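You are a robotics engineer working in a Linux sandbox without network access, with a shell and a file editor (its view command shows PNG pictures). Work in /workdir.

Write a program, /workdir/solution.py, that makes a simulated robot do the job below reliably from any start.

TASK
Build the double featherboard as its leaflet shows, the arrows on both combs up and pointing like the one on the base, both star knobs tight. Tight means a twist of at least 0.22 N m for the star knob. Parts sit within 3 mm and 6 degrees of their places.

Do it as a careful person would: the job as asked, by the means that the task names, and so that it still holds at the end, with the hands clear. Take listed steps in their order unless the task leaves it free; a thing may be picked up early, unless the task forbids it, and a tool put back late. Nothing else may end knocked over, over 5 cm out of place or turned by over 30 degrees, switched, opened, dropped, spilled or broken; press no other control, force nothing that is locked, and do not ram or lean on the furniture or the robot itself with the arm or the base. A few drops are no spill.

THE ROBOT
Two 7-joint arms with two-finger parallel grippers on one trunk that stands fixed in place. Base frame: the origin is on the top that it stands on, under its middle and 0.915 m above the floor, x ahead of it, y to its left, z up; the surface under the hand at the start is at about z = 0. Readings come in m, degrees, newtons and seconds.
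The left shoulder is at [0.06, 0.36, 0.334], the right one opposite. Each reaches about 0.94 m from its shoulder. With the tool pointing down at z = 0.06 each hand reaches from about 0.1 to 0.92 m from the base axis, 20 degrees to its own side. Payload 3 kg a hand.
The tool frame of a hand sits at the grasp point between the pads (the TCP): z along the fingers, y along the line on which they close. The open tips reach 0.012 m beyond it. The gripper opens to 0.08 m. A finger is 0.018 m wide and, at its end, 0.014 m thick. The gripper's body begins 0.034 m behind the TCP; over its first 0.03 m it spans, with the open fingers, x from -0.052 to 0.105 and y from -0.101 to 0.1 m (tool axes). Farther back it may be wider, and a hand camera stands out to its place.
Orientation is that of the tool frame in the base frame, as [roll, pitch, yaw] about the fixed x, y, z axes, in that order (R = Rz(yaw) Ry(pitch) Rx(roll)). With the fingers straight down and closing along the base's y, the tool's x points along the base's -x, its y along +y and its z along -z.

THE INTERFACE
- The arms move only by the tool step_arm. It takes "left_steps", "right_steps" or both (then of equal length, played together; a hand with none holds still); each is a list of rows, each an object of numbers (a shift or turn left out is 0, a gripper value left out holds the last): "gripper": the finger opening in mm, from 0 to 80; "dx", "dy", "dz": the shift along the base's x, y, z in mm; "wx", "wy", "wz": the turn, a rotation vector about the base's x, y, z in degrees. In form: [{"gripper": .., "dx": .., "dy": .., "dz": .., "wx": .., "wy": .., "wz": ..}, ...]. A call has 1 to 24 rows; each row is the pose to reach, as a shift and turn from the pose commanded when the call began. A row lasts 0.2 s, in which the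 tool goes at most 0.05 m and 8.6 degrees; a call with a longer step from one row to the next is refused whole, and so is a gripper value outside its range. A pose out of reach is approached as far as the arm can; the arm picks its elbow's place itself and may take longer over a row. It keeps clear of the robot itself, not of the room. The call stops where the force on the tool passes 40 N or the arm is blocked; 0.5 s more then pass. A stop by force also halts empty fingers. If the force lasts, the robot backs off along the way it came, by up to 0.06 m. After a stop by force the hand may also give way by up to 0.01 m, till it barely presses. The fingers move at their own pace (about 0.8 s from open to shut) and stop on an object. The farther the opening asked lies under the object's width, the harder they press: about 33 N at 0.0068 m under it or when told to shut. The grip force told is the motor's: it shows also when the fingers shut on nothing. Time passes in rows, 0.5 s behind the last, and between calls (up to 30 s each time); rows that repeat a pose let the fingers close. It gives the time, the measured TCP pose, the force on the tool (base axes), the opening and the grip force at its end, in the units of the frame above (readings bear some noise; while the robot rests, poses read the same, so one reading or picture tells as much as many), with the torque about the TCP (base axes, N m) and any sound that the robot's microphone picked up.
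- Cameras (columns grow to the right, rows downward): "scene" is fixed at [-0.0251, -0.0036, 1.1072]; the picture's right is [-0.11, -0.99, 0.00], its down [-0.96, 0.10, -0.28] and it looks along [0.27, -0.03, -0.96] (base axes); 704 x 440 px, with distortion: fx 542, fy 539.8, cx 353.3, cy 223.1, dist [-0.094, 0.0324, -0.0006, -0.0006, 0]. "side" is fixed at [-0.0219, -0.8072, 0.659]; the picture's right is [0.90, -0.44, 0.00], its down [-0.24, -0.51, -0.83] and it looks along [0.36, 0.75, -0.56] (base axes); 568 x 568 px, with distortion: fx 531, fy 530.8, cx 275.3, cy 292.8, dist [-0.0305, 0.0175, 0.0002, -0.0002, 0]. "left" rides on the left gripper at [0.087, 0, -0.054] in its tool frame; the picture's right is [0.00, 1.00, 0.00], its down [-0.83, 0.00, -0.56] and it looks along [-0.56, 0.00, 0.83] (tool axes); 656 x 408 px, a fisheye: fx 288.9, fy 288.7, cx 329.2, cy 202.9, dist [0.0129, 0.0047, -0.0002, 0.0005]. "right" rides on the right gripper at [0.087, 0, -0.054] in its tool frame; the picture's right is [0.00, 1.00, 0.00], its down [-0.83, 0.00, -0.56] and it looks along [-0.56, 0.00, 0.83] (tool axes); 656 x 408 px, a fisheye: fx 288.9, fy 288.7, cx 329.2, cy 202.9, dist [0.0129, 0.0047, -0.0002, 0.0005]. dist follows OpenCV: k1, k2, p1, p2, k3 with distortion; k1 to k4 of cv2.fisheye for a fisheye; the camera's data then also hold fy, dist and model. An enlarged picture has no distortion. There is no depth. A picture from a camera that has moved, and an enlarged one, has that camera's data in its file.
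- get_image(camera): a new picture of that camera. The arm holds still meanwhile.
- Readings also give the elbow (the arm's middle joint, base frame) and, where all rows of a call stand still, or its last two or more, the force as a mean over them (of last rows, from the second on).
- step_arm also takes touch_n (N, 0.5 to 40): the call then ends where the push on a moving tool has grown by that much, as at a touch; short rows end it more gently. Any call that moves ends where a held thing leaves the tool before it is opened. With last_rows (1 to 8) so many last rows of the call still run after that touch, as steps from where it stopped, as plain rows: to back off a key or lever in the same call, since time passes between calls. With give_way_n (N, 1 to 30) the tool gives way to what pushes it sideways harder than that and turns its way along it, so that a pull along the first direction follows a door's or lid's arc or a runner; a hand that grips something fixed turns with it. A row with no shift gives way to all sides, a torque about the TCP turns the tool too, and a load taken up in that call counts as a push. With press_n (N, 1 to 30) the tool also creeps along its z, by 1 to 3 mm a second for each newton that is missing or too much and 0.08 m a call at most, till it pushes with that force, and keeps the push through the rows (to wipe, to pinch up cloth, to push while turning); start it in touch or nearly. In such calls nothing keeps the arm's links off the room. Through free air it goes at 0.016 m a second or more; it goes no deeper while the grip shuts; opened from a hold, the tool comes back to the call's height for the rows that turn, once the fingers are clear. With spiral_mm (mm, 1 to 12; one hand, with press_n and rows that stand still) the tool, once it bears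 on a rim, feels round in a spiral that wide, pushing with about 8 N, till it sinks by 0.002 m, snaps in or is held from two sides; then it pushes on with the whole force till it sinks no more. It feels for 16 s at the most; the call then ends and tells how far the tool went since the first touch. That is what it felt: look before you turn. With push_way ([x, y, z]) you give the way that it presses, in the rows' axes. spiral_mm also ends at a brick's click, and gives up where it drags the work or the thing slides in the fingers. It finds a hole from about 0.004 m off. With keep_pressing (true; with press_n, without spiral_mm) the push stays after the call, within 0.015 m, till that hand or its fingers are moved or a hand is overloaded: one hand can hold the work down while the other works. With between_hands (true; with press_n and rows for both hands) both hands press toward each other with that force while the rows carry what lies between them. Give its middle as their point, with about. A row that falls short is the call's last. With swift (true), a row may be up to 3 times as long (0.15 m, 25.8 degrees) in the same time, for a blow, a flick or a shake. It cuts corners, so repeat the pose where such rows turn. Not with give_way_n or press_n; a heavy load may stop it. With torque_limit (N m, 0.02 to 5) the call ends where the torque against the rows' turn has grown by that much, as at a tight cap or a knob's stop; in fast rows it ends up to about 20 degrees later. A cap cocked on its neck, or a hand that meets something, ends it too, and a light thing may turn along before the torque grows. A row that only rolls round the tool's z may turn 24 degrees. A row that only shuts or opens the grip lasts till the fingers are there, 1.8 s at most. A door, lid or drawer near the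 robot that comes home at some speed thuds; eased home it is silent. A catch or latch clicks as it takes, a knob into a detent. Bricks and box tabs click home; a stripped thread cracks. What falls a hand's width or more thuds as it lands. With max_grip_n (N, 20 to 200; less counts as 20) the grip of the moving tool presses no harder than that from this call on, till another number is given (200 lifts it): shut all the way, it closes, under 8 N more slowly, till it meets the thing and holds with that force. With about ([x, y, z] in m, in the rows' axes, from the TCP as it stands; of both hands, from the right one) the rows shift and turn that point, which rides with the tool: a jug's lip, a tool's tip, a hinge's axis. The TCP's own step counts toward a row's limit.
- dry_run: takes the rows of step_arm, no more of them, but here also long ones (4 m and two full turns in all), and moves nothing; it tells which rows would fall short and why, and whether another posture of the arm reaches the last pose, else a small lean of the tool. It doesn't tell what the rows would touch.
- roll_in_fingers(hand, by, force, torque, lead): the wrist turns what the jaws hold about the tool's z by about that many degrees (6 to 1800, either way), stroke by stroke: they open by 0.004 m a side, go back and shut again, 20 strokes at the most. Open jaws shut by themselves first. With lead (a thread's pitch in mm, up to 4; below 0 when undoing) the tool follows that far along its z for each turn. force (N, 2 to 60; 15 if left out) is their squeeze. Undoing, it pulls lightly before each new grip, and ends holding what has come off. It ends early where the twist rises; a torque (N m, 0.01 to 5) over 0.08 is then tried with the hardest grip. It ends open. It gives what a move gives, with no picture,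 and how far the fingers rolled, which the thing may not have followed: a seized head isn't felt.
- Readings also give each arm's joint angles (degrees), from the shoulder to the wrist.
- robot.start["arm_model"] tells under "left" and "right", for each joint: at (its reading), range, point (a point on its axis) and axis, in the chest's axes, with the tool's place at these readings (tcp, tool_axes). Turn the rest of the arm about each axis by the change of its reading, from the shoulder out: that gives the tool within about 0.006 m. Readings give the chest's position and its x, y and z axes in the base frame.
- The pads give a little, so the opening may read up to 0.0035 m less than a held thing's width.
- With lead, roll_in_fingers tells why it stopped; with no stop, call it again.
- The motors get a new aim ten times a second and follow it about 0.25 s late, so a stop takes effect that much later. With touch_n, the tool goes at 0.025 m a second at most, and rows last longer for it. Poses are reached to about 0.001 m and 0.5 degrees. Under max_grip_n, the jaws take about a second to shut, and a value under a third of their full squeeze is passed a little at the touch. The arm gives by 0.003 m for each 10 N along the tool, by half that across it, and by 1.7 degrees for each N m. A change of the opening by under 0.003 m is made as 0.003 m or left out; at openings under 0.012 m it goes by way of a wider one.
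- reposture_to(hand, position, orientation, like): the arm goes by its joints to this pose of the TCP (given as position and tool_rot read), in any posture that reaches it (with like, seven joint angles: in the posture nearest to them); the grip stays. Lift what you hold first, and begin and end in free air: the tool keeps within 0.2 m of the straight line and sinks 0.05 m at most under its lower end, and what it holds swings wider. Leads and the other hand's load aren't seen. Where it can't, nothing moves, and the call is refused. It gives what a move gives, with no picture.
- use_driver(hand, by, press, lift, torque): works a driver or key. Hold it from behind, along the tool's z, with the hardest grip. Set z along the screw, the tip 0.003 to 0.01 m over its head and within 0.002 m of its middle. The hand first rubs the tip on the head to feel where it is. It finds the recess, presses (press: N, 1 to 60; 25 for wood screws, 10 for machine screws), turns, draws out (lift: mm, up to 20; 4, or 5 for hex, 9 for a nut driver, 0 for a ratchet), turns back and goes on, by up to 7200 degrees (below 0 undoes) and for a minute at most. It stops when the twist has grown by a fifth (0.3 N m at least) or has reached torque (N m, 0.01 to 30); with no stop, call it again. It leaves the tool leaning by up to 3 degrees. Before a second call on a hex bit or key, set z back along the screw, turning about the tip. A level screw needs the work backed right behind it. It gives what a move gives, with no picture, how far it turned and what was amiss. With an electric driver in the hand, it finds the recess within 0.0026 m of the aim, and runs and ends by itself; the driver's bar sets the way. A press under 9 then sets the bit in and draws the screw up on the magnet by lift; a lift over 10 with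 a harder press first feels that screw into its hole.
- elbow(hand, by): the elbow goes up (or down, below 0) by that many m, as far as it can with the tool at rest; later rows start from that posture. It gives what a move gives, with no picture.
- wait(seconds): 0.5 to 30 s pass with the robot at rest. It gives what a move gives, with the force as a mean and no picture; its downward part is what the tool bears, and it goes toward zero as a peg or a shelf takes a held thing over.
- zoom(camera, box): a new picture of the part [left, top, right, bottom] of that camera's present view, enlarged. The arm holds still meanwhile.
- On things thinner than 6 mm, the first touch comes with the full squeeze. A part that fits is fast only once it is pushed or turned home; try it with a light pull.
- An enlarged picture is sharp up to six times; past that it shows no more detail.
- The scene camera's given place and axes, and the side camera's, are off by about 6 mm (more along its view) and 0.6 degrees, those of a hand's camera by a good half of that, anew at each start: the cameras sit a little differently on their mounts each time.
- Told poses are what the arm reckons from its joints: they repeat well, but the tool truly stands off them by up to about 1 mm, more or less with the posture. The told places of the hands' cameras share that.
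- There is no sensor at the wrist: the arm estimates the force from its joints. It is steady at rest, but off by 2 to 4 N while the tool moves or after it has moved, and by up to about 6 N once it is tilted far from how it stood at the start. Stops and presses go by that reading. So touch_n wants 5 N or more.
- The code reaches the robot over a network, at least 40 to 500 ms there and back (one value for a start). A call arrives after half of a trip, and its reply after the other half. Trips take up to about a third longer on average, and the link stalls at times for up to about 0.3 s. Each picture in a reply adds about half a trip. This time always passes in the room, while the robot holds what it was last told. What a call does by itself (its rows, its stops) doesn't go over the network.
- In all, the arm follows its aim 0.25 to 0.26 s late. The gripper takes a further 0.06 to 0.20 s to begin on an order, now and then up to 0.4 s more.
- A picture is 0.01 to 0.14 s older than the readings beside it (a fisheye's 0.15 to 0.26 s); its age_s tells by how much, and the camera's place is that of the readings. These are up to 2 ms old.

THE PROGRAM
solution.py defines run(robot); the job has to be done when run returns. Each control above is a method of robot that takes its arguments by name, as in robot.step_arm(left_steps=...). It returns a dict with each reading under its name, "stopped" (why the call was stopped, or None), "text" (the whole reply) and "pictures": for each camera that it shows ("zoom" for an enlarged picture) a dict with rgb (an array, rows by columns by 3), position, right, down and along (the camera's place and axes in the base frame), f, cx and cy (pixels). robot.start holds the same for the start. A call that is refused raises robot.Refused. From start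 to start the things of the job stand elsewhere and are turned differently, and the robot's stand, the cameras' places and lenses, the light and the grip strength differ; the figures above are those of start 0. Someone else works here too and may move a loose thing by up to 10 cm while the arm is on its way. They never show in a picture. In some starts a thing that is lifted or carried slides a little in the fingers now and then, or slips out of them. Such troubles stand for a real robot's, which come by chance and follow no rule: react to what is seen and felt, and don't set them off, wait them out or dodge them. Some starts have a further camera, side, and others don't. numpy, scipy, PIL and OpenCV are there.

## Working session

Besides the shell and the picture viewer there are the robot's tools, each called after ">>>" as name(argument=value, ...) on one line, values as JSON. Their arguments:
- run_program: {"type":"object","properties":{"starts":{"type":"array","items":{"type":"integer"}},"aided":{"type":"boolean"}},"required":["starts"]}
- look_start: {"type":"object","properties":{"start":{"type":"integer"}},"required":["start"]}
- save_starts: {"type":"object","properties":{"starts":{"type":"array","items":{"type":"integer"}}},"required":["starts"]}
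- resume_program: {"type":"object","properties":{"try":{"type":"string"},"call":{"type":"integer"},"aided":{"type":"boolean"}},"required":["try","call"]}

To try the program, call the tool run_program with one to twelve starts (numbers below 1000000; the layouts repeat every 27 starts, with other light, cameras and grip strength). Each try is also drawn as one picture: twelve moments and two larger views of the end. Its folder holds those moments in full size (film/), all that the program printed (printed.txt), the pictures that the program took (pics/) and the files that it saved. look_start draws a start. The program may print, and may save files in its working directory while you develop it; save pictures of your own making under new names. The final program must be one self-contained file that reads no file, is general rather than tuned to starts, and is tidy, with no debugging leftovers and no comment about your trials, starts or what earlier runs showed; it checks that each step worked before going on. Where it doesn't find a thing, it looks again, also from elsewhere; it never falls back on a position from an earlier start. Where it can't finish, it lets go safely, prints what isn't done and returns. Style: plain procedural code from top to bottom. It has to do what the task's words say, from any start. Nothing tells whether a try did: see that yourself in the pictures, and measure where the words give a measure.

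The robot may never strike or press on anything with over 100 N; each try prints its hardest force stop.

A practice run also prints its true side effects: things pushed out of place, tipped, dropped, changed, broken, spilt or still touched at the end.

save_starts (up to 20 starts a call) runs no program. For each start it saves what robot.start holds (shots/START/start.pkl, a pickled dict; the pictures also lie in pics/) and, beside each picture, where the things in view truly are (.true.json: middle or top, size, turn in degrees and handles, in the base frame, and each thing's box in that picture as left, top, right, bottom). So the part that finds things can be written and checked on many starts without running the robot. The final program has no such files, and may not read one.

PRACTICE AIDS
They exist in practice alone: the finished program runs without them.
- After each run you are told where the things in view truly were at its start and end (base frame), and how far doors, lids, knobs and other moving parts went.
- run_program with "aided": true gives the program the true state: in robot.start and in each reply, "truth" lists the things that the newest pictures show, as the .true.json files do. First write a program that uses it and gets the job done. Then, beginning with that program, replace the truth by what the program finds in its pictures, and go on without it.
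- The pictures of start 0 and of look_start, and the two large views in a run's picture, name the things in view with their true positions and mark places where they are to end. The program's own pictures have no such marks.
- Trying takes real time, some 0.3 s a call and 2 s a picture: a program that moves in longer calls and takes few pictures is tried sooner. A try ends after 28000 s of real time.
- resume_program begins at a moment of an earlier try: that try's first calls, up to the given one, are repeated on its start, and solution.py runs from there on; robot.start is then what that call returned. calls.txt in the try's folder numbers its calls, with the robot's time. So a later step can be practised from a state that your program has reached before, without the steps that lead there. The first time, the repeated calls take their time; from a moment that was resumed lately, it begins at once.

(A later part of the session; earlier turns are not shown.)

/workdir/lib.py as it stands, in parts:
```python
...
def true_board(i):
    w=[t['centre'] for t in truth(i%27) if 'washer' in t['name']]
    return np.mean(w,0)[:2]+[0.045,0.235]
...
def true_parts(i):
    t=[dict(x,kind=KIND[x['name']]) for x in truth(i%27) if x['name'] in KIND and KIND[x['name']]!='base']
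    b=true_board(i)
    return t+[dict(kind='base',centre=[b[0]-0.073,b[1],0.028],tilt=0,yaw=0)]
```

```bash
cd /workdir; cat src/e_room.py src/f_look.py src/g_find.py
```

```text
# ---------------------------------------------------------------- the bench

BOARD_SIZE = np.array([0.31, 0.76, 0.012])
BOARD_TOP = 0.012
WALL_ASIDE = 0.59


RISERS = [(x, -0.235) for x in (-0.09, 0)] + [(x, 0.234 + y) for x in (-0.075, 0.055) for y in (-0.045, 0.045)]


def ground_blocks():
    """The bench top, the kit board and the risers on it."""
    blocks = [block([0, 0, -0.5], [4, 4, 1]), block([0, 0, BOARD_TOP / 2], BOARD_SIZE)]
    blocks += [block([x, y, BOARD_TOP + 0.004], [0.043, 0.012, 0.008]) for x, y in RISERS]
    return [(now.board @ T, half) for T, half in blocks]


def room_blocks():
    """The space round the kit board that the arms keep out of: walls, leaflets, other gear, the camera's post."""
    lean = turn([0, 1, 0], 36)
    around = [block([0, WALL_ASIDE + 0.5, 1], [4, 1, 3]), block([0.87, 0, 1], [1, 4, 3]),
              block(np.array([0.172, 0.05, 0]) + lean @ [0.05, 0, 0.165], [0.1, 0.94, 0.34], lean),
              block([0.22, -0.53, 0.04], [0.2, 0.17, 0.09]), block([-0.04, -0.75, 0.04], [0.15, 0.4, 0.08]),
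              block([0.1, -1.09, 0.09], [0.5, 1.0, 0.18])]
    camera_post = [block([-0.04, 0, 0.6], [0.14, 0.09, 1.2]), block([0, 0, 0.03], [0.15, 0.11, 0.06])]
    return [(now.board @ T, half) for T, half in around] + camera_post


def blocks_of(things):
    return [(thing.T @ T, half) for thing in things for T, half in SHAPES[thing.kind].blocks]


def obstacles(but=None):
    return ground_blocks() + room_blocks() + blocks_of(thing for thing in now.things if thing is not but)


# ---------------------------------------------------------------- taking pictures

def hand_hiders(hand):
    """Blocks for the fingers and the gripper's body, which hide things from the cameras."""
    half, T = 500 * opening(hand), tool(hand)
    pieces = [mm_block(-30, 24, -104, 104, -100, -34)]
    for side in (-1, 1):
        for y0, y1, z0, z1 in ((-1, 15.5, -8, 13), (5, 23, -17, -6), (12, 29, -36, -15)):
            pieces.append(mm_block(-11, 11, *sorted((side * (half + y0), side * (half + y1))), z0, z1))
    return [(T @ place, size) for place, size in pieces]


def label(picture, camera):
    return dict(picture, camera=camera, hiders=[piece for hand in HANDS for piece in hand_hiders(hand)])


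def photo(camera):
    return label(now.robot.get_image(camera=camera)["pictures"][camera], camera)


def eye(camera):
    """The camera's pose at this moment."""
    first = now.first[camera]
    return tool(camera) @ now.seat[camera] @ now.mount[camera] if camera in HANDS else camera_pose(first)


def close_up(camera, centre, reach):
    """An enlarged picture of what lies within reach of centre."""
    lens, target = now.first[camera], apply(inverse(eye(camera)), centre)
    across = unit(np.cross([0, 1, 0], target))
    ring = circle(reach, 12)
    uv = through_lens(lens, target + ring[:, :1] * across + ring[:, 1:] * unit(np.cross(target, across)))
    height, width = lens["rgb"].shape[:2]
    low, high = np.maximum(uv.min(0) - 4, 0), np.minimum(uv.max(0) + 4, [width, height])
    if (high - low).min() < 12 or (high - low).max() > 400:
        return photo(camera)
    return label(now.robot.zoom(camera=camera, box=[int(v) for v in (*low, *high)])["pictures"]["zoom"], camera)


def view_of(camera, centre, reach):
    """A view of what lies within reach of centre, about as fine as the camera's enlarged picture."""
    distance = np.linalg.norm(centre - eye(camera)[:3, 3])
    return make_view(close_up(camera, centre, reach), centre, reach, max(reach / 280, distance / 800))


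def calibrate(hand, picture):
    """Finds how a hand's camera sits on its mount from where it sees the open fingers. Tells whether it found them."""
    T, C = tool(hand), camera_pose(picture)
    view = make_view(dict(picture, hiders=[]), T[:3, 3], 0.08, 0.0003)
    axes = view.T[:3, :3]
    matches = [slide_match(view, "pads", shifted(T, depth * axes[:, 2]), 0.012, normal=axes[:, 2])
               for depth in np.linspace(-0.018, 0.018, 25)]
    seen = refine([view], "pads", max(matches, key=lambda match: match[0])[1], [5, 5, 5, 0.3, 0.3, 0.3], axes, (4, 3, 2, 2))
    if support(view, "pads", seen) < 0.6:
        return False
    now.mount[hand] = now.mount[hand] @ inverse(C) @ T @ inverse(seen) @ C
    return True


def begin(robot):
    now.robot, now.reply, now.random = robot, robot.start, np.random.default_rng(0)
    now.held, now.things, now.board_colour = dict.fromkeys(HANDS), [], {}
    now.parked, now.free_to_park = dict.fromkeys(HANDS, False), dict.fromkeys(HANDS, True)
    now.mount = {camera: np.eye(4) for camera in robot.start["pictures"]}
    now.first = {camera: label(picture, camera) for camera, picture in robot.start["pictures"].items()}
    now.seat = {hand: inverse(tool(hand)) @ camera_pose(now.first[hand]) for hand in HANDS}


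# ---------------------------------------------------------------- finding things

LARGE, SMALL = ("comb", "base"), ("washer", "knob", "spacer")
COUNT = {"base": 1, "comb": 2, "spacer": 2, "washer": 2, "knob": 2}
FAIR = {"base": 0.3, "comb": 0.4, "spacer": 0.33, "washer": 0.4, "knob": 0.27}


def add_thing(kind, T, merit, place=None):
    """Notes a part on the bench; one that is fitted has its place on the base."""
    now.things.append(types.SimpleNamespace(kind=kind, T=T, merit=merit, place=place))
    return now.things[-1]


def forget(thing):
    now.things = others_than(thing)


def others_than(thing):
    return [other_thing for other_thing in now.things if other_thing is not thing]


def loose(*kinds):
    return [thing for thing in now.things if thing.kind in kinds and thing.place is None]


def missing(kind):
    return COUNT[kind] - sum(thing.kind == kind for thing in now.things + [held for held in now.held.values() if held])


def find_board(pictures):
    """The kit board's pose: the rectangle of its size that covers most blue and least wood."""
    grain = 0.004
    xs, ys = np.arange(-0.1, 0.8, grain), np.arange(-0.8, 0.8, grain)
    grid = np.stack(np.broadcast_arrays(xs[:, None], ys[None], BOARD_TOP), -1)
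    votes = np.zeros(grid.shape[:2], np.float32)
    for picture in pictures:
        uv = pixels(picture, grid)
        colour = sample(cv2.GaussianBlur(picture["rgb"].astype(np.float32), (0, 0), 1), uv) + 4
        shown = in_picture(picture, uv) & (colour.sum(-1) > 70)
        if shown.sum() > 500:
            blueness = np.log(colour[..., 2] / colour[..., 0])
            wood, bluest = np.percentile(blueness[shown], [35, 97])
            blueness = (blueness - wood) / max(bluest - wood, 0.4)
            votes += shown * (1.0 * (blueness > 0.65) - 0.3 * (blueness < 0.2))
    options = []
    for yaw in range(-20, 21, 2):
        stencil = np.zeros((221, 221), np.float32)
        corners = (rectangle(-1, 1, -1, 1) * BOARD_SIZE[:2] / 2 / grain) @ turn(UP, yaw)[:2, :2].T + 110
        cv2.fillConvexPoly(stencil, corners[:, ::-1].round().astype(np.int32), 1)
        _, best, _, (column, row) = cv2.minMaxLoc(cv2.filter2D(votes, -1, stencil, borderType=cv2.BORDER_CONSTANT))
        options.append((best, pose([xs[row], ys[column], 0], turn(UP, yaw))))
    best, T = max(options, key=lambda option: option[0])
    return T if best > 0.25 * BOARD_SIZE[:2].prod() / grain ** 2 else None


def lying_ways(kind):
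    """The ways in which a part may lie, as axes: first the common ones, then those propped on an edge."""
    common, propped = {
        "base": ([(0, 4, 0)], []),
        "comb": ([(0, 4, 0), (180, 4, 0)], [(tilt, 4, 0) for tilt in (-90, -20, 20, 160, 200)]),
        "spacer": ([(0, 360, 0), (90, 15, 0)], [(30, 30, 0), (60, 30, 0)]),
        "washer": ([(0, 360, 0)], [(25, 45, 0)]),
        "knob": ([(tilt, 360, spin) for tilt in (0, 180) for spin in (0, 15, 30, 45)] + [(52, 15, 30), (90, 15, 30)],
                 [(tilt, 30, spin) for tilt in (25, 70, 115, 155) for spin in (0, 30)])}[kind]
    return [[turn(UP, yaw) @ turn([0, 1, 0], tilt) @ turn(UP, spin) for tilt, step, spin in ways for yaw in range(0, 360, step)]
            for ways in (common, propped)]


WAYS = {kind: lying_ways(kind) for kind in LARGE + SMALL}


def lay(kind, axes, spot):
    """The pose of a part that lies with these axes and has its lowest point at the height of the spot under its middle."""
    form = SHAPES[kind]
    middle = axes @ form.middle
    return pose(spot - [middle[0], middle[1], (form.edges[:, :3] @ axes[2]).min()], axes)


def levels(spot, reach, things):
    """The heights of what lies under a spot or within reach of it, the one right under it first."""
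    points = spot[:2] + np.vstack([[0, 0], circle(reach, 8)])
    tops = np.zeros(len(points))
    for T, half in ground_blocks() + blocks_of(thing for thing in things if thing.kind in LARGE):
        top = T[2, 3] + np.abs(T[2, :3]) @ half
        over = distance_to_blocks(np.c_[points, np.full(len(points), T[2, 3])], [(T, half)]) < 0.001
        tops[over] = np.maximum(tops[over], top)
    return list(dict.fromkeys(tops.round(3)))


def silhouette(view, kind, T, grow):
    """The pixels that a part covers, with a margin of that many metres."""
    points, mask = SHAPES[kind].edges[:, :3], np.zeros(view.valid.shape, np.uint8)
    stud = points[:, 2] > PLATE + 0.001
    pieces = [~stud, np.hypot(points[:, 0], points[:, 1] - STUD_Y) < 0.005, np.hypot(points[:, 0], points[:, 1] + STUD_Y) < 0.005]
    for piece in pieces if kind == "base" else [slice(None)]:
        outline = cv2.convexHull(np.clip(view_pixels(view, apply(T, points[piece])), -9999, 9999).round().astype(np.int32))
        cv2.fillConvexPoly(mask, outline, 1)
        cv2.polylines(mask, [outline], True, int(grow > 0), max(1, int(2 * abs(grow) / view.grain)))
    return mask > 0


def blank_out(view, things):
    """Takes these things, the room and the robot out of what is searched in a view."""
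    across = np.linspace(0, 2 * view.half, 80)
    points = on_plane(view, np.stack(np.meshgrid(across, across), -1).reshape(-1, 2), BOARD_TOP * UP)
    columns = [block(SHOULDER[hand] * [1, 1, 0.5], [0.13, 0.13, 0.36]) for hand in HANDS]
    hidden = behind_blocks(points, view.T[:3, 3], room_blocks() + columns + view.picture["hiders"], 0.002)
    view.free &= ~cv2.resize(hidden.reshape(80, 80).astype(np.uint8), view.valid.shape).astype(bool)
    for thing in things:
        view.free &= ~silhouette(view, thing.kind, thing.T, 0.003)
    view.soft = view.soft * view.free[..., None]


def has_its_colour(view, kind, T):
    """Against the board's blue a washer is yellow, a knob dark, and a spacer neither, with lights and shades."""
    inside = silhouette(view, kind, T, -0.002) & view.valid
    if kind in LARGE or not inside.any():
        return inside.any()
    red, green, blue = np.log((view.image[inside] + 4) / now.board_colour[view.picture["camera"]]).T
    yellow, (dark, middling, light) = np.median(red - blue) > 0.9, np.percentile(green, [3, 50, 97])
    return {"washer": yellow, "knob": not yellow and middling < 0.15,
            "spacer": not yellow and light > 0.15 and light - dark > 0.22}[kind]


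def is_at_rest(kind, T, others):
    """Whether a part at that pose touches what is under it, without reaching into it."""
    under = ground_blocks() + blocks_of(thing for thing in others if thing.kind in LARGE)
    return kind in LARGE or abs(distance_to_blocks(apply(T, SHAPES[kind].edges[::3, :3]), under).min()) < 0.0045


def busy_spots(view):
    """Pixels round which edges run in all directions, as on a small thing; the busiest first."""
    width, strength = 0.01 / view.grain, np.linalg.norm(view.soft, axis=-1)
    busy = (cv2.GaussianBlur(strength ** 2, (0, 0), width)
            - np.linalg.norm(cv2.GaussianBlur(view.soft * strength[..., None], (0, 0), width), axis=-1))
    rows, columns = np.nonzero((busy == ndimage.maximum_filter(busy, int(3 * width))) & (busy > 0.02) & view.free)
    return np.c_[columns, rows][np.argsort(-busy[rows, columns])]


def best_fit(view, kind, guesses, within, slack, others, count=4):
    """Slides each guess over the view and fits the best few. Returns the best support and its pose."""
    matches = sorted((slide_match(view, kind, T, within, others) for T in guesses), key=lambda match: -match[0])
    matches = [T for _, T in matches[:5 * count] if is_at_rest(kind, T, others)] or guesses
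    fits = [refine([view], kind, T, slack, searches=(8, 5, 4, 3, 2, 2), others=others) for T in matches[:count]]
    return max(((support(view, kind, T, others) * has_its_colour(view, kind, T) * is_at_rest(kind, T, others), T)
                for T in fits), key=lambda fit: fit[0])


def identify(view, kind, uv, within, others, ways):
    """The best support and pose for a small part that lies in one of these ways near that pixel."""
    heights = levels(on_plane(view, uv, 0.02 * UP), 0.018, others)
    guesses = [lay(kind, axes, np.r_[on_plane(view, uv, (z + 0.01) * UP)[:2], z]) for z in heights for axes in ways]
    return best_fit(view, kind, guesses, within, [8, 8, 1.5, 6, 6, 12], others)


def find_small(view, centre, reach, thorough):
    """Notes the small parts in a view that are not yet known."""
    blank_out(view, now.things)
    for uv in busy_spots(view):
        if np.abs(on_plane(view, uv, 0.02 * UP) - centre)[:2].max() > reach or not view.free[uv[1], uv[0]]:
            continue
        near = view.image[max(uv[1] - 40, 0):uv[1] + 40, max(uv[0] - 40, 0):uv[0] + 40, 1]
        has_dark = np.percentile(near, 8) < now.board_colour[view.picture["camera"]][1]
        fits = [(*identify(view, kind, uv, 0.025, now.things, sum(WAYS[kind][:1 + thorough], [])), kind)
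                for kind in SMALL if kind != "knob" or has_dark]
        merit, T, kind = max(fits, key=lambda fit: fit[0] - FAIR[fit[2]])
        if merit > FAIR[kind] and all(np.linalg.norm(middle_of(kind, T) - middle_of(thing.kind, thing.T)) > 0.015
                                      for thing in now.things):
            blank_out(view, [add_thing(kind, T, merit)])


def fit_large(camera, kind, T, others):
    """The best support and pose for a comb or the base that lies about as at T, in a closer view."""
    middle = middle_of(kind, T)
    view = view_of(camera, middle, 0.125)
    spins = [pose(middle) @ pose(axes=turn(UP, yaw)) @ pose(-middle) @ T for yaw in (0, -3, 3)]
    guesses = [shifted(spun, dz * UP) for spun in spins for dz in ((0,) if kind == "base" else (0, -0.008, 0.008))]
    return best_fit(view, kind, guesses, 0.015, [8, 8, 0.2, 0.1, 0.1, 5] if kind == "base" else [8, 8, 8, 10, 10, 5], others, 2)


def find_large(overview, centre, reach, thorough):
    """Notes the combs and the base, as far as they are missing."""
    for kind in LARGE:
        for _ in range(missing(kind) + 1):
            if missing(kind) <= 0:
                break
            blank_out(overview, now.things)
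            spot = np.r_[centre[:2], BOARD_TOP + 0.004 * (kind == "comb")]
            match, T = max((slide_match(overview, kind, lay(kind, axes, spot), reach) for axes in sum(WAYS[kind][:1 + thorough], [])),
                           key=lambda fit: fit[0])
            if match < 0.22:
                break
            merit, fitted = fit_large(overview.picture["camera"], kind, T, now.things)
            if merit > FAIR[kind]:
                add_thing(kind, fitted, merit)
            else:
                blank_out(overview, [types.SimpleNamespace(kind=kind, T=T)])


def scan(hand, centre, reach, thorough=False):
    """Looks afresh at what lies within reach of centre, from where the hand's camera is."""
    overview = make_view(photo(hand), centre, reach + 0.1, reach / 110, level=True)
    on_board = silhouette(overview, "board", now.board, -0.01) & overview.valid
    if hand not in now.board_colour:
        now.board = refine([overview], "board", now.board, [20, 20, 0.1, 0.05, 0.05, 2], searches=(12, 8, 6, 4, 3, 2))
        now.board_colour[hand] = np.median(overview.image[on_board], 0) + 4
    for thing in loose("comb", *SMALL):
        if np.abs(middle_of(thing.kind, thing.T) - centre)[:2].max() < reach - 0.02:
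            forget(thing)
    find_large(overview, centre, reach, thorough)
    for dx, dy in rectangle(-0.5, 0.5, -0.5, 0.5) * reach:
        tile = centre + [dx, dy, 0]
        picture = close_up(hand, tile, reach / 2 + 0.035)
        find_small(make_view(picture, tile, reach / 2 + 0.04, 0.0005, level=True), tile, reach / 2 + 0.005, thorough)


def overlook(hands, target, distance, yaw=0, slant=0):
    """Brings the camera of one of these hands to that distance above the target. Returns the hand."""
    sight = turn([0, 1, 0], -19) @ UP
    options, blocks = [], obstacles()
    for extra in (0, 35, -35, 70, -70, 110, -110, 180):
        for hand in hands:
            for lean in (0, 14, -14):
                axes = tool_axes(yaw + extra, slant + lean - 19)
                T = pose(target - axes @ (now.seat[hand][:3, 3] + distance * sight), axes)
                if tool_clearance(T, tool_cover(hand), blocks) > 0.03:
                    found = best_posture(hand, [T], tool_cover(hand), blocks, near=joints(hand))
                    if found:
                        options.append((found[0] + 6 * abs(lean) + abs(extra), hand, found[1]))
        if options and min(option[0] for option in options) < 150 + abs(extra):
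            break
    if not options:
        raise Trouble(f"no camera can be brought above {target.round(2)}")
    _, hand, posture = min(options, key=lambda option: option[0])
    travel(hand, posture)
    return hand
```

```bash
cd /workdir; cat exp/common.py; cat exp/sv.py exp/s6.py; cat lib.py; cat exp/phys2lib.py; ls runs; ls shots | head -40
```

```text
import sys; sys.path.insert(0,'/workdir')
import pickle, time
np.set_printoptions(precision=4,suppress=True,linewidth=160)
def show(h,tag=''):
    r=now.reply; print(tag,h,'t',r['time_s'],r['stopped'],r[h+'_position'],r[h+'_tool_rot'],'F',r[h+'_force'],'T',r[h+'_torque'],'open',r[h+'_opening'],r[h+'_grasp_force'])
def NS(**k): return types.SimpleNamespace(**k)
def drawv(view,items,name):
    im=np.clip(255*(view.image/np.percentile(view.image,99.5))**0.8,0,255).astype(np.uint8)[:,:,::-1].copy()
    for kind,T,others in items:
        for u in visible_edges(view,kind,T,others)[1]: cv2.circle(im,tuple(u.round().astype(int)),1,(0,0,255),-1)
    cv2.imwrite(name+'.png',im)
def setup0(robot):
    begin(robot); now.board=pose([0.36,0,0]); m,things,d=pickle.load(open('/workdir/fit1.pkl','rb')); now.mount.update(m)
    now.base=NS(kind='base',T=pose([0.310,0,0.012])); now.things=[now.base]
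def pick(h,kind,T,G,w,tag):
    Tg=T@G; hover=shifted(Tg,[0,0,0.05])
    go_to(h,[hover,Tg]); set_grip(h,w)
    slide(h,Tg,touch_n=8); show(h,'at grasp'); print('   err',(tool(h)[:3,3]-Tg[:3,3])*1000)
    set_grip(h,0); show(h,'closed')
    slide(h,hover); show(h,'lifted')
    now.held[h]=NS(kind=kind,T=inverse(G))
    inhand(h,tag)
def inhand(h,tag):
    k=now.held[h].kind; T=tool(h)@now.held[h].T; big=k=='comb'
    c=middle_of(k,T); p=close_up(h,c,0.1 if big else 0.035); v=make_view(p,c,0.1 if big else 0.03,0.0003 if big else 0.00012)
    T2=refine([v],k,T,[3,0.5,3,2,10,3],tool(h)[:3,:3],searches=(14,10,6,4,3,2,2))
    G=inverse(tool(h))@T2
    print('   inhand',tag,(middle_of(k,G)-middle_of(k,now.held[h].T))*1000,Rotation.from_matrix(G[:3,:3]@now.held[h].T[:3,:3].T).as_rotvec(degrees=True),support(v,k,T2))
    drawv(v,[(k,T2,())],'v_'+tag); return G
def resume0(robot):
    st=pickle.load(open('/workdir/shots/0/start.pkl','rb'))
    r=robot.start; robot.start=st; setup0(robot); now.reply=r
import sys; sys.path.insert(0,'/workdir')
from core import *
import core
from lib import *
import time
np.set_printoptions(precision=2,suppress=True,linewidth=160)
RUNS=sorted(glob.glob('/workdir/runs/*/survey.pkl'))
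def load(f):
    d=pickle.load(open(f,'rb')); now.board=d['board']; now.mount=d['mount']; now.things=[]
    return int(f.split('start')[1].split('/')[0]),d
def board_fit(d):
    views=[make_view(d['pics'][h][0][1],d['pics'][h][0][0],0.3,0.0015,True) for h in HANDS]
    now.board=refine(views,'board',now.board,[20,20,0.1,0.05,0.05,2],searches=(16,12,8,4,3,2))
    return views
def toim(v): return np.clip(255*(v.image/np.percentile(v.image,99.5))**0.8,0,255).astype(np.uint8)[:,:,::-1].copy()
NS=types.SimpleNamespace
def board_colour(views):
    now.board_colour={}
    for v in views:
        now.board_colour[v.picture['camera']]=np.median(v.image[silhouette(v,'board',now.board,-0.01)&v.valid],0)+4
def large(views):
    things=[]
    for v in views[:1]:
        c=on_plane(v,[v.half,v.half],np.array([0,0,0.012]))
        for kind,n in (('comb',2),('base',1)):
            for k in range(n):
                blank_out(v,things)
                s,T=max((slide_match(v,kind,lay(kind,R,c+[0,0,0.008*(kind=='comb')]),0.3) for R in lying_ways(kind)[0]),key=lambda m:m[0])
                things.append(NS(kind=kind,T=refine([v],kind,T,[8,8,1,1,1,5]),s=s))
    return things
from sv import *
def fake(d):
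    def photo(h): return d['pics'][h][0][1]
    def close_up(h,c,reach):
        if reach==0.125: return photo(h)
        return min(d['pics'][h][1:],key=lambda p:np.linalg.norm(p[0]-c))[1]
    core.photo=photo; core.close_up=close_up; core.eye=lambda h: camera_pose(photo(h))
    now.held=dict.fromkeys(HANDS); now.board_colour={}
for f in RUNS[int(sys.argv[1])::2]:
    i,d=load(f); fake(d); t=time.time()
    for h in HANDS: scan(h,d['pics'][h][0][0],0.22)
    o=[]; left=list(now.things)
    for p in true_parts(i):
        c=[th for th in left if th.kind==p['kind'] and np.linalg.norm(middle_of(th.kind,th.T)[:2]-p['centre'][:2])<0.02]
        if not c: o.append('MISS '+p['kind']+str(p['centre'])); continue
        th=c[0]; left=[x for x in left if x is not th]; tilt=angle(th.T[:3,2],UP)
        e=(middle_of(th.kind,th.T)-p['centre'])*1000
        o.append(f"{p['kind'][0]}{th.merit:.2f}/{np.linalg.norm(e[:2]):.0f}/{e[2]:.0f}"+(f" TILT{tilt:.0f}vs{p['tilt']}" if abs(tilt-p['tilt'])>8 else ''))
    print(i,round(time.time()-t),*o,['FALSE %s %.2f %s'%(x.kind,x.merit,x.T[:3,3]) for x in left])
    for k,x in enumerate(left):
        h='right' if x.T[1,3]<now.board[1,3] else 'left'; c=middle_of(x.kind,x.T)
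        v=make_view(core.close_up(h,c,0.1),c,0.04,0.0003,True); im=toim(v)
        for q in visible_edges(v,x.kind,x.T)[1]: cv2.circle(im,tuple(q.round().astype(int)),1,(0,0,255),-1)
        cv2.imwrite(f'/workdir/viz/f_{i}_{k}.png',im)
import numpy as np, cv2, pickle, json, glob
from scipy.spatial.transform import Rotation as Rot
def load_start(i): return pickle.load(open(f'/workdir/shots/{i}/start.pkl','rb'))
def load_pic(path):
    path=path.replace('.png','')
    d=json.load(open(path+'.json'))
    d={k:(np.array(v) if isinstance(v,list) else v) for k,v in d.items()}
    d['rgb']=cv2.imread(path+'.png')[:,:,::-1].copy()
    return d
def truth(i):
    th={}
    for f in glob.glob(f'/workdir/shots/{i}/pics/*.true.json'):
        for t in json.load(open(f))['things']: th[(t['name'],tuple(t['centre']))]=t
    return [th[k] for k in sorted(th)]
def camR(p):
    M=np.array([p['right'],p['down'],p['along']],float).T
    u,s,vt=np.linalg.svd(M); return u@vt
def project(p,X):
    c=(np.asarray(X,float)-p['position'])@camR(p)
    x,y,z=c[...,0],c[...,1],c[...,2]
    fy=p.get('fy',p['f']); m=p.get('model')
    if m=='fisheye':
        r=np.hypot(x,y)+1e-12; t=np.arctan2(r,z); k=p['dist']
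        td=t*(1+k[0]*t**2+k[1]*t**4+k[2]*t**6+k[3]*t**8); a,b=x*td/r,y*td/r
    else:
        a,b=x/z,y/z
        if m=='radial':
            k1,k2,p1,p2,k3=p['dist']; r2=a*a+b*b; s=1+k1*r2+k2*r2**2+k3*r2**3
            a,b=a*s+2*p1*a*b+p2*(r2+2*a*a), b*s+p1*(r2+2*b*b)+2*p2*a*b
    return np.stack([p['f']*a+p['cx'],fy*b+p['cy']],-1)
def rays(p,uv):
    uv=np.asarray(uv,float).reshape(-1,1,2)
    K=np.array([[p['f'],0,p['cx']],[0,p.get('fy',p['f']),p['cy']],[0,0,1]]); m=p.get('model')
    if m=='fisheye': n=cv2.fisheye.undistortPoints(uv,K,np.array(p['dist'],float))
    else: n=cv2.undistortPoints(uv,K,np.array(p['dist'],float) if m else None)
    d=np.c_[n.reshape(-1,2),np.ones(len(n))]@camR(p).T
    return d/np.linalg.norm(d,axis=1)[:,None]
def onplane(p,uv,z):
    d=rays(p,uv); return p['position']+d*((z-p['position'][2])/d[:,2])[:,None]
def ortho(p,z,x0,x1,y0,y1,res):
    xs=np.arange(x1,x0,-res); ys=np.arange(y1,y0,-res)
    X=np.stack(np.broadcast_arrays(xs[:,None],ys[None,:],z),-1)
    uv=project(p,X).astype(np.float32)
    return cv2.remap(p['rgb'],uv[...,0],uv[...,1],cv2.INTER_CUBIC)
def fk(model,q):
    R=np.eye(3); t=np.zeros(3); pts=[]
    for P,a,q0,qi in zip(model['point'],model['axis'],model['at'],q):
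        P=np.array(P); a=np.array(a)/np.linalg.norm(a)
        pts.append(R@P+t)
        Ri=Rot.from_rotvec(a*np.radians(qi-q0)).as_matrix()
        t=t+R@(P-Ri@P); R=R@Ri
    pts.append(R@np.array(model['tcp'])+t)
    return np.array(pts)+[0,0,0.334], R@np.array(model['tool_axes']).T
def true_board(i):
    w=[t['centre'] for t in truth(i%27) if 'washer' in t['name']]
    return np.mean(w,0)[:2]+[0.045,0.235]
KIND={'featherboard base':'base','maple featherboard comb':'comb','aluminium spacer':'spacer','brass washer':'washer','star knob':'knob'}
def true_parts(i):
    t=[dict(x,kind=KIND[x['name']]) for x in truth(i%27) if x['name'] in KIND and KIND[x['name']]!='base']
    b=true_board(i)
    return t+[dict(kind='base',centre=[b[0]-0.073,b[1],0.028],tilt=0,yaw=0)]
def insert(h,Tp,rise,tag):
    top=shifted(Tp,[0,0,rise])
    go_to(h,[shifted(top,[0,0,0.02]),Tp]); slide(h,top,rest=1); show(h,'top'); print('   err',(tool(h)[:3,3]-top[:3,3])*1000)
    inhand(h,tag)
    s=slide(h,Tp,touch_n=12); show(h,'placed'); print('   err',(tool(h)[:3,3]-Tp[:3,3])*1000)
    if tool(h)[2,3]>Tp[2,3]+0.006:
        command('step_arm',**{h+'_steps':[{}]*3},press_n=9,spiral_mm=4,push_way=[0,0,-1]); show(h,'spiral'); print(now.reply['text'][-400:]); print('   err',(tool(h)[:3,3]-Tp[:3,3])*1000)
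        if tool(h)[2,3]>Tp[2,3]+0.006: raise Trouble('not in')
    return top
def stage1():
    B=now.base.T
    park('left'); h='right'
    G=pose([0.0145,0,0.016],tool_axes(90,10))
    pick(h,'comb',pose([0.2705,0.235,0.02]),G,0.08,'comb')
    top=insert(h,B@pose([0,0,PLATE])@G,0.071,'comb_top')
    set_grip(h,0.08); now.held[h]=None; slide(h,top)
    for i,(xy,y,off) in enumerate([([0.45,-0.34],0.045,[0.0015,0,0]),([0.311,-0.369],-0.045,[0.002,0.002,0])]):
        G=pose([0,0,0.017],tool_axes(0))
        T=pose(xy+[0.012])
        pick(h,'spacer',T,G,0.04,f'spacer{i}')
        top=insert(h,shifted(B@pose([0,y,PLATE+COMB])@G,off),0.054,f'spacer_top{i}')
        set_grip(h,0.04); now.held[h]=None; slide(h,top)
def stage2():
    B=now.base.T
    park('right')
    F=pose([0.029,0,0.014],turn([0,1,0],180))
    Tc=pose([0.429,0.235,0.034],turn([0,1,0],180))
    best=None
    for gy in (-0.03,0.03):
      for gyaw in (90,-90):
        Gg=F@pose([0.0145,gy,0.016],tool_axes(gyaw,0))
        a=best_posture('left',[shifted(Tc@Gg,[0,0,0.05]),Tc@Gg],hand_balls(0.08),obstacles())
        if a is None: continue
        for tyaw in (90,-90):
          Gt=pose([0.0145,0,0.016],tool_axes(tyaw,0))
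          Tp=B@pose([0,0,0.05])@Gt
          b=best_posture('right',[shifted(Tp,[0,0,0.06]),Tp],hand_balls(0.08),obstacles())
          if b is None: continue
          for spin in (0,90,180,270):
            H=pose([0.45,0,0.3],turn([1,0,0],90)@turn(UP,spin))
            c=best_posture('left',[H@Gg,H@Gg@pose([0,0,-0.05])],hand_balls(0.08),obstacles())
            d=best_posture('right',[H@Gt@pose([0,0,-0.05]),H@Gt],hand_balls(0.08),obstacles())
            if c is None or d is None: continue
            cost=a[0]+b[0]+c[0]+d[0]; print(gy,gyaw,tyaw,spin,a[0],b[0],c[0],d[0])
            if best is None or cost<best[0]: best=(cost,Gg,Gt,H)
    _,Gg,Gt,H=best
    pick('left','comb',Tc,Gg,0.08,'comb2')
    go_to('left',[H@Gg,H@Gg@pose([0,0,-0.05])]); now.free_to_park['left']=False
    set_grip('right',0.08)
    go_to('right',[H@Gt@pose([0,0,-0.07]),H@Gt])
    photo('scene'); photo('right')
    slide('right',H@Gt,touch_n=8); show('right','at comb'); show('left')
    set_grip('right',0); show('right','closed'); show('left')
    photo('scene')
    set_grip('left',0.08); now.held['left']=None; now.held['right']=NS(kind='comb',T=inverse(Gt)); show('right','alone')
    slide('left',tool('left')@pose([0,0,-0.07])); now.free_to_park['left']=True
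    now.free_to_park['right']=False; park('left'); now.free_to_park['right']=True
    h='right'; inhand(h,'comb2b')
    top=insert(h,B@pose([0,0,0.05])@Gt,0.037,'comb2_top')
    set_grip(h,0.08); now.held[h]=None; slide(h,shifted(top,[0,0,0.02]))
def stage3():
    B=now.base.T; h='right'
    for i,(x,y) in enumerate([(0.27,0.045),(0.36,-0.045)]):
        G=pose([0,0,0.0105],tool_axes(0))
        pick(h,'washer',pose([x,-0.235,0.02]),pose([0,0,0.008],tool_axes(0)),0.04,f'washer{i}')
        top=insert(h,B@pose([0,y,0.064])@G,0.02,f'washer_top{i}')
        set_grip(h,0.04); now.held[h]=None; slide(h,shifted(top,[0,0,0.02]))
    close_up(h,apply(B,[0,0,0.06]),0.1)
003_start0
004_start0
005_start0
006_start0
007_start0
008_start0
009_start0
010_start0
011_start0
012_start0
013_start27
014_start27
015_start27
016_start27
017_start27
018_start27
019_start28
019_start30
019_start37
020_start33
020_start35
020_start36
020_start38
020_start40
020_start43
020_start44
020_start49
020_start50
020_start52
0
1
10
11
12
13
14
15
16
17
18
19
2
20
21
22
23
24
25
26
3
4
5
6
7
8
9
```

View /workdir/start0/pics/000_scene.png

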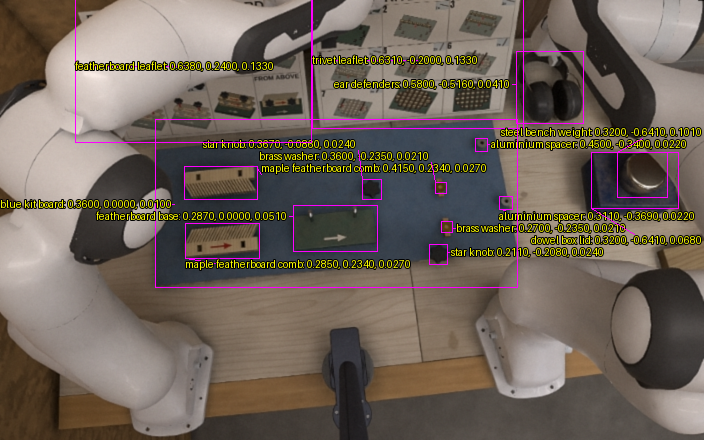

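```bash
cd /workdir; python3 - <<'E'
from lib import *
np.set_printoptions(precision=3,suppress=True)
print(true_parts(3)[0]); print(true_parts(3)[-2])
for i in range(27):
    b=true_board(i)
    print(i,b,' '.join(f"{p['kind'][0]}({(p['centre'][0]-b[0])*1000:.0f},{(p['centre'][1]-b[1])*1000:.0f},{p['centre'][2]*1000:.0f};t{p['tilt']:.0f},y{p['yaw']:.0f})" for p in true_parts(i) if p['kind'] in('spacer','knob')))
E
cat exp/t1.py | head -60; cat runs/018_start27/printed.txt | tail -30
```

```text
{'name': 'aluminium spacer', 'centre': [0.169, 0.116, 0.022], 'size': [0.022, 0.022, 0.02], 'yaw': -87.0, 'tilt': 0, 'foot_top_z': [0.012, 0.032], 'kind': 'spacer'}
{'name': 'star knob', 'centre': [0.384, -0.023, 0.024], 'size': [0.036, 0.039, 0.024], 'yaw': -150.0, 'tilt': 0, 'foot_top_z': [0.012, 0.036], 'box': [227, -50, 267, -14], 'kind': 'knob'}
0 [0.36 0.  ] s(-49,-369,22;t0,y-108) s(90,-340,22;t0,y-113) k(-149,-208,24;t0,y-163) k(7,-86,24;t0,y94)
1 [0.36 0.  ] s(-149,-323,22;t0,y-127) s(103,-11,22;t0,y173) k(4,-393,12;t3,y167) k(93,-73,24;t0,y-97)
2 [0.36 0.  ] s(19,124,22;t0,y119) s(128,90,22;t0,y-10) k(-56,-286,24;t0,y-104) k(59,-235,24;t0,y-52)
3 [0.31 0.05] s(-141,66,22;t0,y-87) s(22,-131,22;t0,y117) k(-44,-420,18;t90,y76) k(74,-73,24;t0,y-150)
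4 [0.31 0.1 ] s(22,-18,22;t0,y-38) s(28,-72,22;t0,y109) k(-126,-155,24;t0,y-38) k(62,-137,24;t0,y39)
5 [0.31 0.05] s(3,-337,22;t0,y113) s(145,-82,22;t0,y143) k(83,-348,24;t0,y76) k(136,-138,24;t0,y-107)
6 [0.36 0.  ] s(-25,-404,11;t90,y-175) s(54,112,22;t0,y-52) k(-119,-317,24;t0,y80) k(71,-274,24;t0,y50)
7 [0.36 0.1 ] s(-41,-116,22;t0,y31) s(-35,129,22;t0,y37) k(-121,-370,24;t0,y-1) k(73,-88,24;t0,y38)
8 [0.36 0.05] s(-172,-177,11;t90,y90) s(-167,49,10;t0,y-54) k(64,-163,24;t0,y62) k(92,-89,24;t0,y97)
9 [0.31 0.1 ] s(-148,137,22;t0,y18) s(109,108,22;t0,y130) k(39,-374,24;t0,y-2) k(60,-257,24;t0,y-123)
10 [0.36 0.15] s(-154,-349,22;t0,y-157) s(134,76,22;t0,y54) k(-186,-111,18;t90,y102) k(-100,-329,24;t0,y57)
11 [0.31 0.  ] s(-36,-406,11;t90,y-179) s(69,-243,22;t0,y-41) k(-91,-319,24;t0,y-1) k(93,-83,24;t0,y144)
12 [0.36 0.1 ] s(-145,65,22;t0,y-5) s(-54,-154,22;t0,y155) k(-62,-394,12;t2,y-100) k(34,-103,24;t0,y92)
13 [ 0.31 -0.05] s(72,57,22;t0,y180) s(107,-163,22;t0,y-131) k(-137,-393,12;t3,y-128) k(-87,-147,24;t0,y-121)
14 [0.36 0.05] s(0,-49,22;t0,y-44) s(43,122,22;t0,y-148) k(-169,-181,12;t2,y-88) k(-130,-357,24;t0,y118)
15 [0.36 0.1 ] s(-167,-314,10;t0,y-56) s(34,-371,22;t0,y-165) k(54,-106,24;t0,y-28) k(71,-195,24;t0,y-166)
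16 [0.36 0.1 ] s(-38,-163,22;t0,y-60) s(33,-401,11;t90,y180) k(-89,-392,12;t3,y-106) k(77,-324,24;t0,y-79)
17 [0.36 0.05] s(-38,-296,22;t0,y-171) s(61,-404,11;t90,y1) k(-170,-188,15;t52,y109) k(28,-89,24;t0,y142)
18 [0.31 0.  ] s(-48,111,22;t0,y3) s(63,59,22;t0,y21) k(19,-2,24;t0,y-112) k(64,-128,24;t0,y174)
19 [0.31 0.05] s(47,-245,22;t0,y77) s(106,-132,22;t0,y-57) k(-96,-128,24;t0,y26) k(88,-321,24;t0,y112)
20 [0.31 0.1 ] s(-146,-171,22;t0,y-31) s(119,-185,22;t0,y-52) k(-70,-374,24;t0,y62) k(80,-103,24;t0,y-178)
21 [0.31 0.1 ] s(-150,-132,22;t0,y-111) s(-67,-317,22;t0,y-166) k(65,-210,24;t0,y17) k(108,-113,24;t0,y-64)
22 [0.36 0.  ] s(-174,-357,11;t90,y93) s(56,-249,22;t0,y90) k(-168,-162,12;t3,y-27) k(-72,-403,18;t90,y-1)
23 [0.36 0.  ] s(-177,-298,11;t90,y89) s(29,-393,10;t0,y55) k(-25,-302,24;t0,y71) k(80,-33,24;t0,y104)
24 [0.36 0.  ] s(-168,-107,10;t0,y74) s(96,-117,22;t0,y13) k(-153,-264,24;t0,y12) k(-131,-170,24;t0,y-164)
25 [0.31 0.05] s(-166,-171,10;t0,y168) s(131,-133,22;t0,y-3) k(-28,-449,12;t180,y141) k(81,-251,24;t0,y-29)
26 [0.36 0.  ] s(41,-92,22;t0,y145) s(124,95,22;t0,y-78) k(-166,-174,12;t3,y-80) k(98,-200,24;t0,y5)
def run(robot):
    begin(robot)
    for h in HANDS: calibrate(h,now.first[h])
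    now.board=find_board(now.first.values())
    out={'board':now.board,'mount':dict(now.mount),'pics':{}}
    for h,y in (('left',0.19),('right',-0.25)):
        c=apply(now.board,[-0.025,y,BOARD_TOP])
        overlook([h],c,0.45)
        now.free_to_park[h]=False
    for h,y in (('left',0.19),('right',-0.25)):
        c=apply(now.board,[-0.025,y,BOARD_TOP])
        ps=[(c,photo(h))]
        for dx in (-0.1,0.1):
            for dy in (-0.115,0.115):
                ps.append((c+[dx,dy,0],close_up(h,c+[dx,dy,0],0.15)))
        out['pics'][h]=ps
    out['scene']=photo('scene')
    pickle.dump(out,open('survey.pkl','wb'))
at grasp right t 9.0 None [0.3608, -0.2352, 0.0274] [-179.8, -0.4, 179.9] F [0.6, 1.5, -1.8] T [-0.13, -0.08, 0.1] open 0.04 0.0
   err [ 0.8 -0.2 -0.6]
closed right t 10.5 None [0.3607, -0.2352, 0.0275] [-179.9, -0.4, 179.9] F [0.6, 1.4, -1.8] T [-0.12, -0.08, 0.1] open 0.023 41.5
lifted right t 11.8 None [0.3594, -0.2349, 0.0782] [179.9, 0.3, -179.6] F [-0.3, 0.6, -1.6] T [0.05, 0.0, 0.08] open 0.0232 41.6
   inhand w [-0.0724  0.0004 -0.1504] [ 0.0644  1.058  -0.0024] (np.float64(0.0906988285499747), 72)
above right t 18.5 None [0.4304, -0.1505, 0.0305] [-179.9, -0.1, -179.8] F [-1.3, 1.1, 0.0] T [-0.22, -0.11, 0.07] open 0.0399 0.0
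touch right t 19.8 stopped in row 1 (right hand): the force on the tool changed by as much as was asked; the commanded pose now lies on the row's line, as far along as the tool got [0.4301, -0.1504, 0.0244] [-179.9, -0.1, 179.7] F [-1.4, 0.0, 0.4] T [0.04, -0.11, 0.15] open 0.0399 0.2
closed right t 21.5 None [0.4301, -0.1504, 0.0244] [-179.9, -0.1, 179.7] F [-1.2, 0.2, -0.5] T [0.03, -0.08, 0.16] open 0.0225 41.9
lifted right t 23.1 None [0.4304, -0.1494, 0.0441] [-179.9, 0.1, -179.7] F [-0.3, 1.1, -0.9] T [-0.09, -0.15, 0.02] open 0.0225 41.5
   inhand w0.00 [-0.2669 -0.1246 -0.0365] [-0.1817 -0.6996 -0.0051] (np.float64(0.09490742001608858), 72)
above right t 26.7 None [0.4304, -0.15, 0.0309] [179.6, -0.1, -179.7] F [-0.2, 1.2, -1.5] T [-0.18, -0.02, -0.01] open 0.0396 0.0
touch right t 28.1 stopped in row 1 (right hand): the force on the tool changed by as much as was asked; the commanded pose now lies on the row's line, as far along as the tool got [0.4299, -0.1497, 0.0243] [-179.9, 0.0, 179.8] F [-0.4, 1.8, -0.9] T [-0.1, 0.05, -0.07] open 0.0396 0.2
closed right t 29.7 None [0.4299, -0.1498, 0.0243] [-179.9, 0.0, 179.8] F [-0.2, 1.7, -1.5] T [-0.12, 0.04, -0.05] open 0.0227 42.1
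lifted right t 31.2 None [0.4302, -0.1507, 0.0453] [-179.9, 0.0, -179.8] F [-0.3, 0.8, -0.7] T [-0.26, -0.08, 0.1] open 0.0227 41.9
   inhand w0.00050 [-0.0568 -0.0597 -0.0462] [-0.0932 -0.1985 -0.0004] (np.float64(0.0893276345104228), 72)
above right t 34.8 None [0.4301, -0.1498, 0.0305] [180.0, 0.1, -179.7] F [0.0, 1.1, -1.1] T [-0.11, -0.08, 0.02] open 0.0398 0.0
touch right t 36.1 stopped in row 1 (right hand): the force on the tool passed its limit at 40 N (the readings are from after the stop); the commanded pose is now the measured one [0.4295, -0.1499, 0.0246] [-180.0, -0.1, -179.8] F [-0.4, 1.2, 0.3] T [-0.09, -0.01, 0.13] open 0.0398 0.1
closed right t 37.9 None [0.4293, -0.1497, 0.0264] [-180.0, -0.1, -179.7] F [-0.7, 1.1, 2.2] T [-0.07, 0.02, 0.11] open 0.0 32.2
lifted right t 39.2 None [0.4303, -0.1509, 0.0436] [179.9, 0.1, 179.9] F [-0.2, 2.2, -2.1] T [-0.26, -0.09, 0.09] open 0.0 32.2
   inhand w0.0010 [-0.1426  0.0063 -0.1873] [ 0.0235  0.6275 -0.0006] (np.float64(0.06236393289558707), 12)
above right t 43.7 None [0.4305, -0.1497, 0.0307] [179.9, 14.8, 179.9] F [-1.0, 1.0, -1.4] T [-0.15, -0.27, 0.07] open 0.04 0.1
touch right t 45.1 stopped in row 1 (right hand): the force on the tool changed by as much as was asked; the commanded pose now lies on the row's line, as far along as the tool got [0.4305, -0.1494, 0.0261] [180.0, 14.8, 179.9] F [-0.4, 0.9, -1.2] T [-0.24, -0.24, 0.07] open 0.04 0.0
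closed right t 46.6 None [0.4305, -0.1493, 0.0261] [180.0, 14.8, 179.9] F [-0.7, 0.6, -1.7] T [-0.16, -0.19, 0.07] open 0.0223 41.4
lifted right t 47.9 None [0.4296, -0.1505, 0.0444] [179.8, 15.3, 179.9] F [-0.5, 1.7, -1.8] T [-0.16, -0.02, -0.14] open 0.0223 42.4
   inhand w0.015 [-0.2888 -0.2512 -0.5049] [-0.5825 -4.162   0.2482] (np.float64(0.3269267183427953), 69)
```

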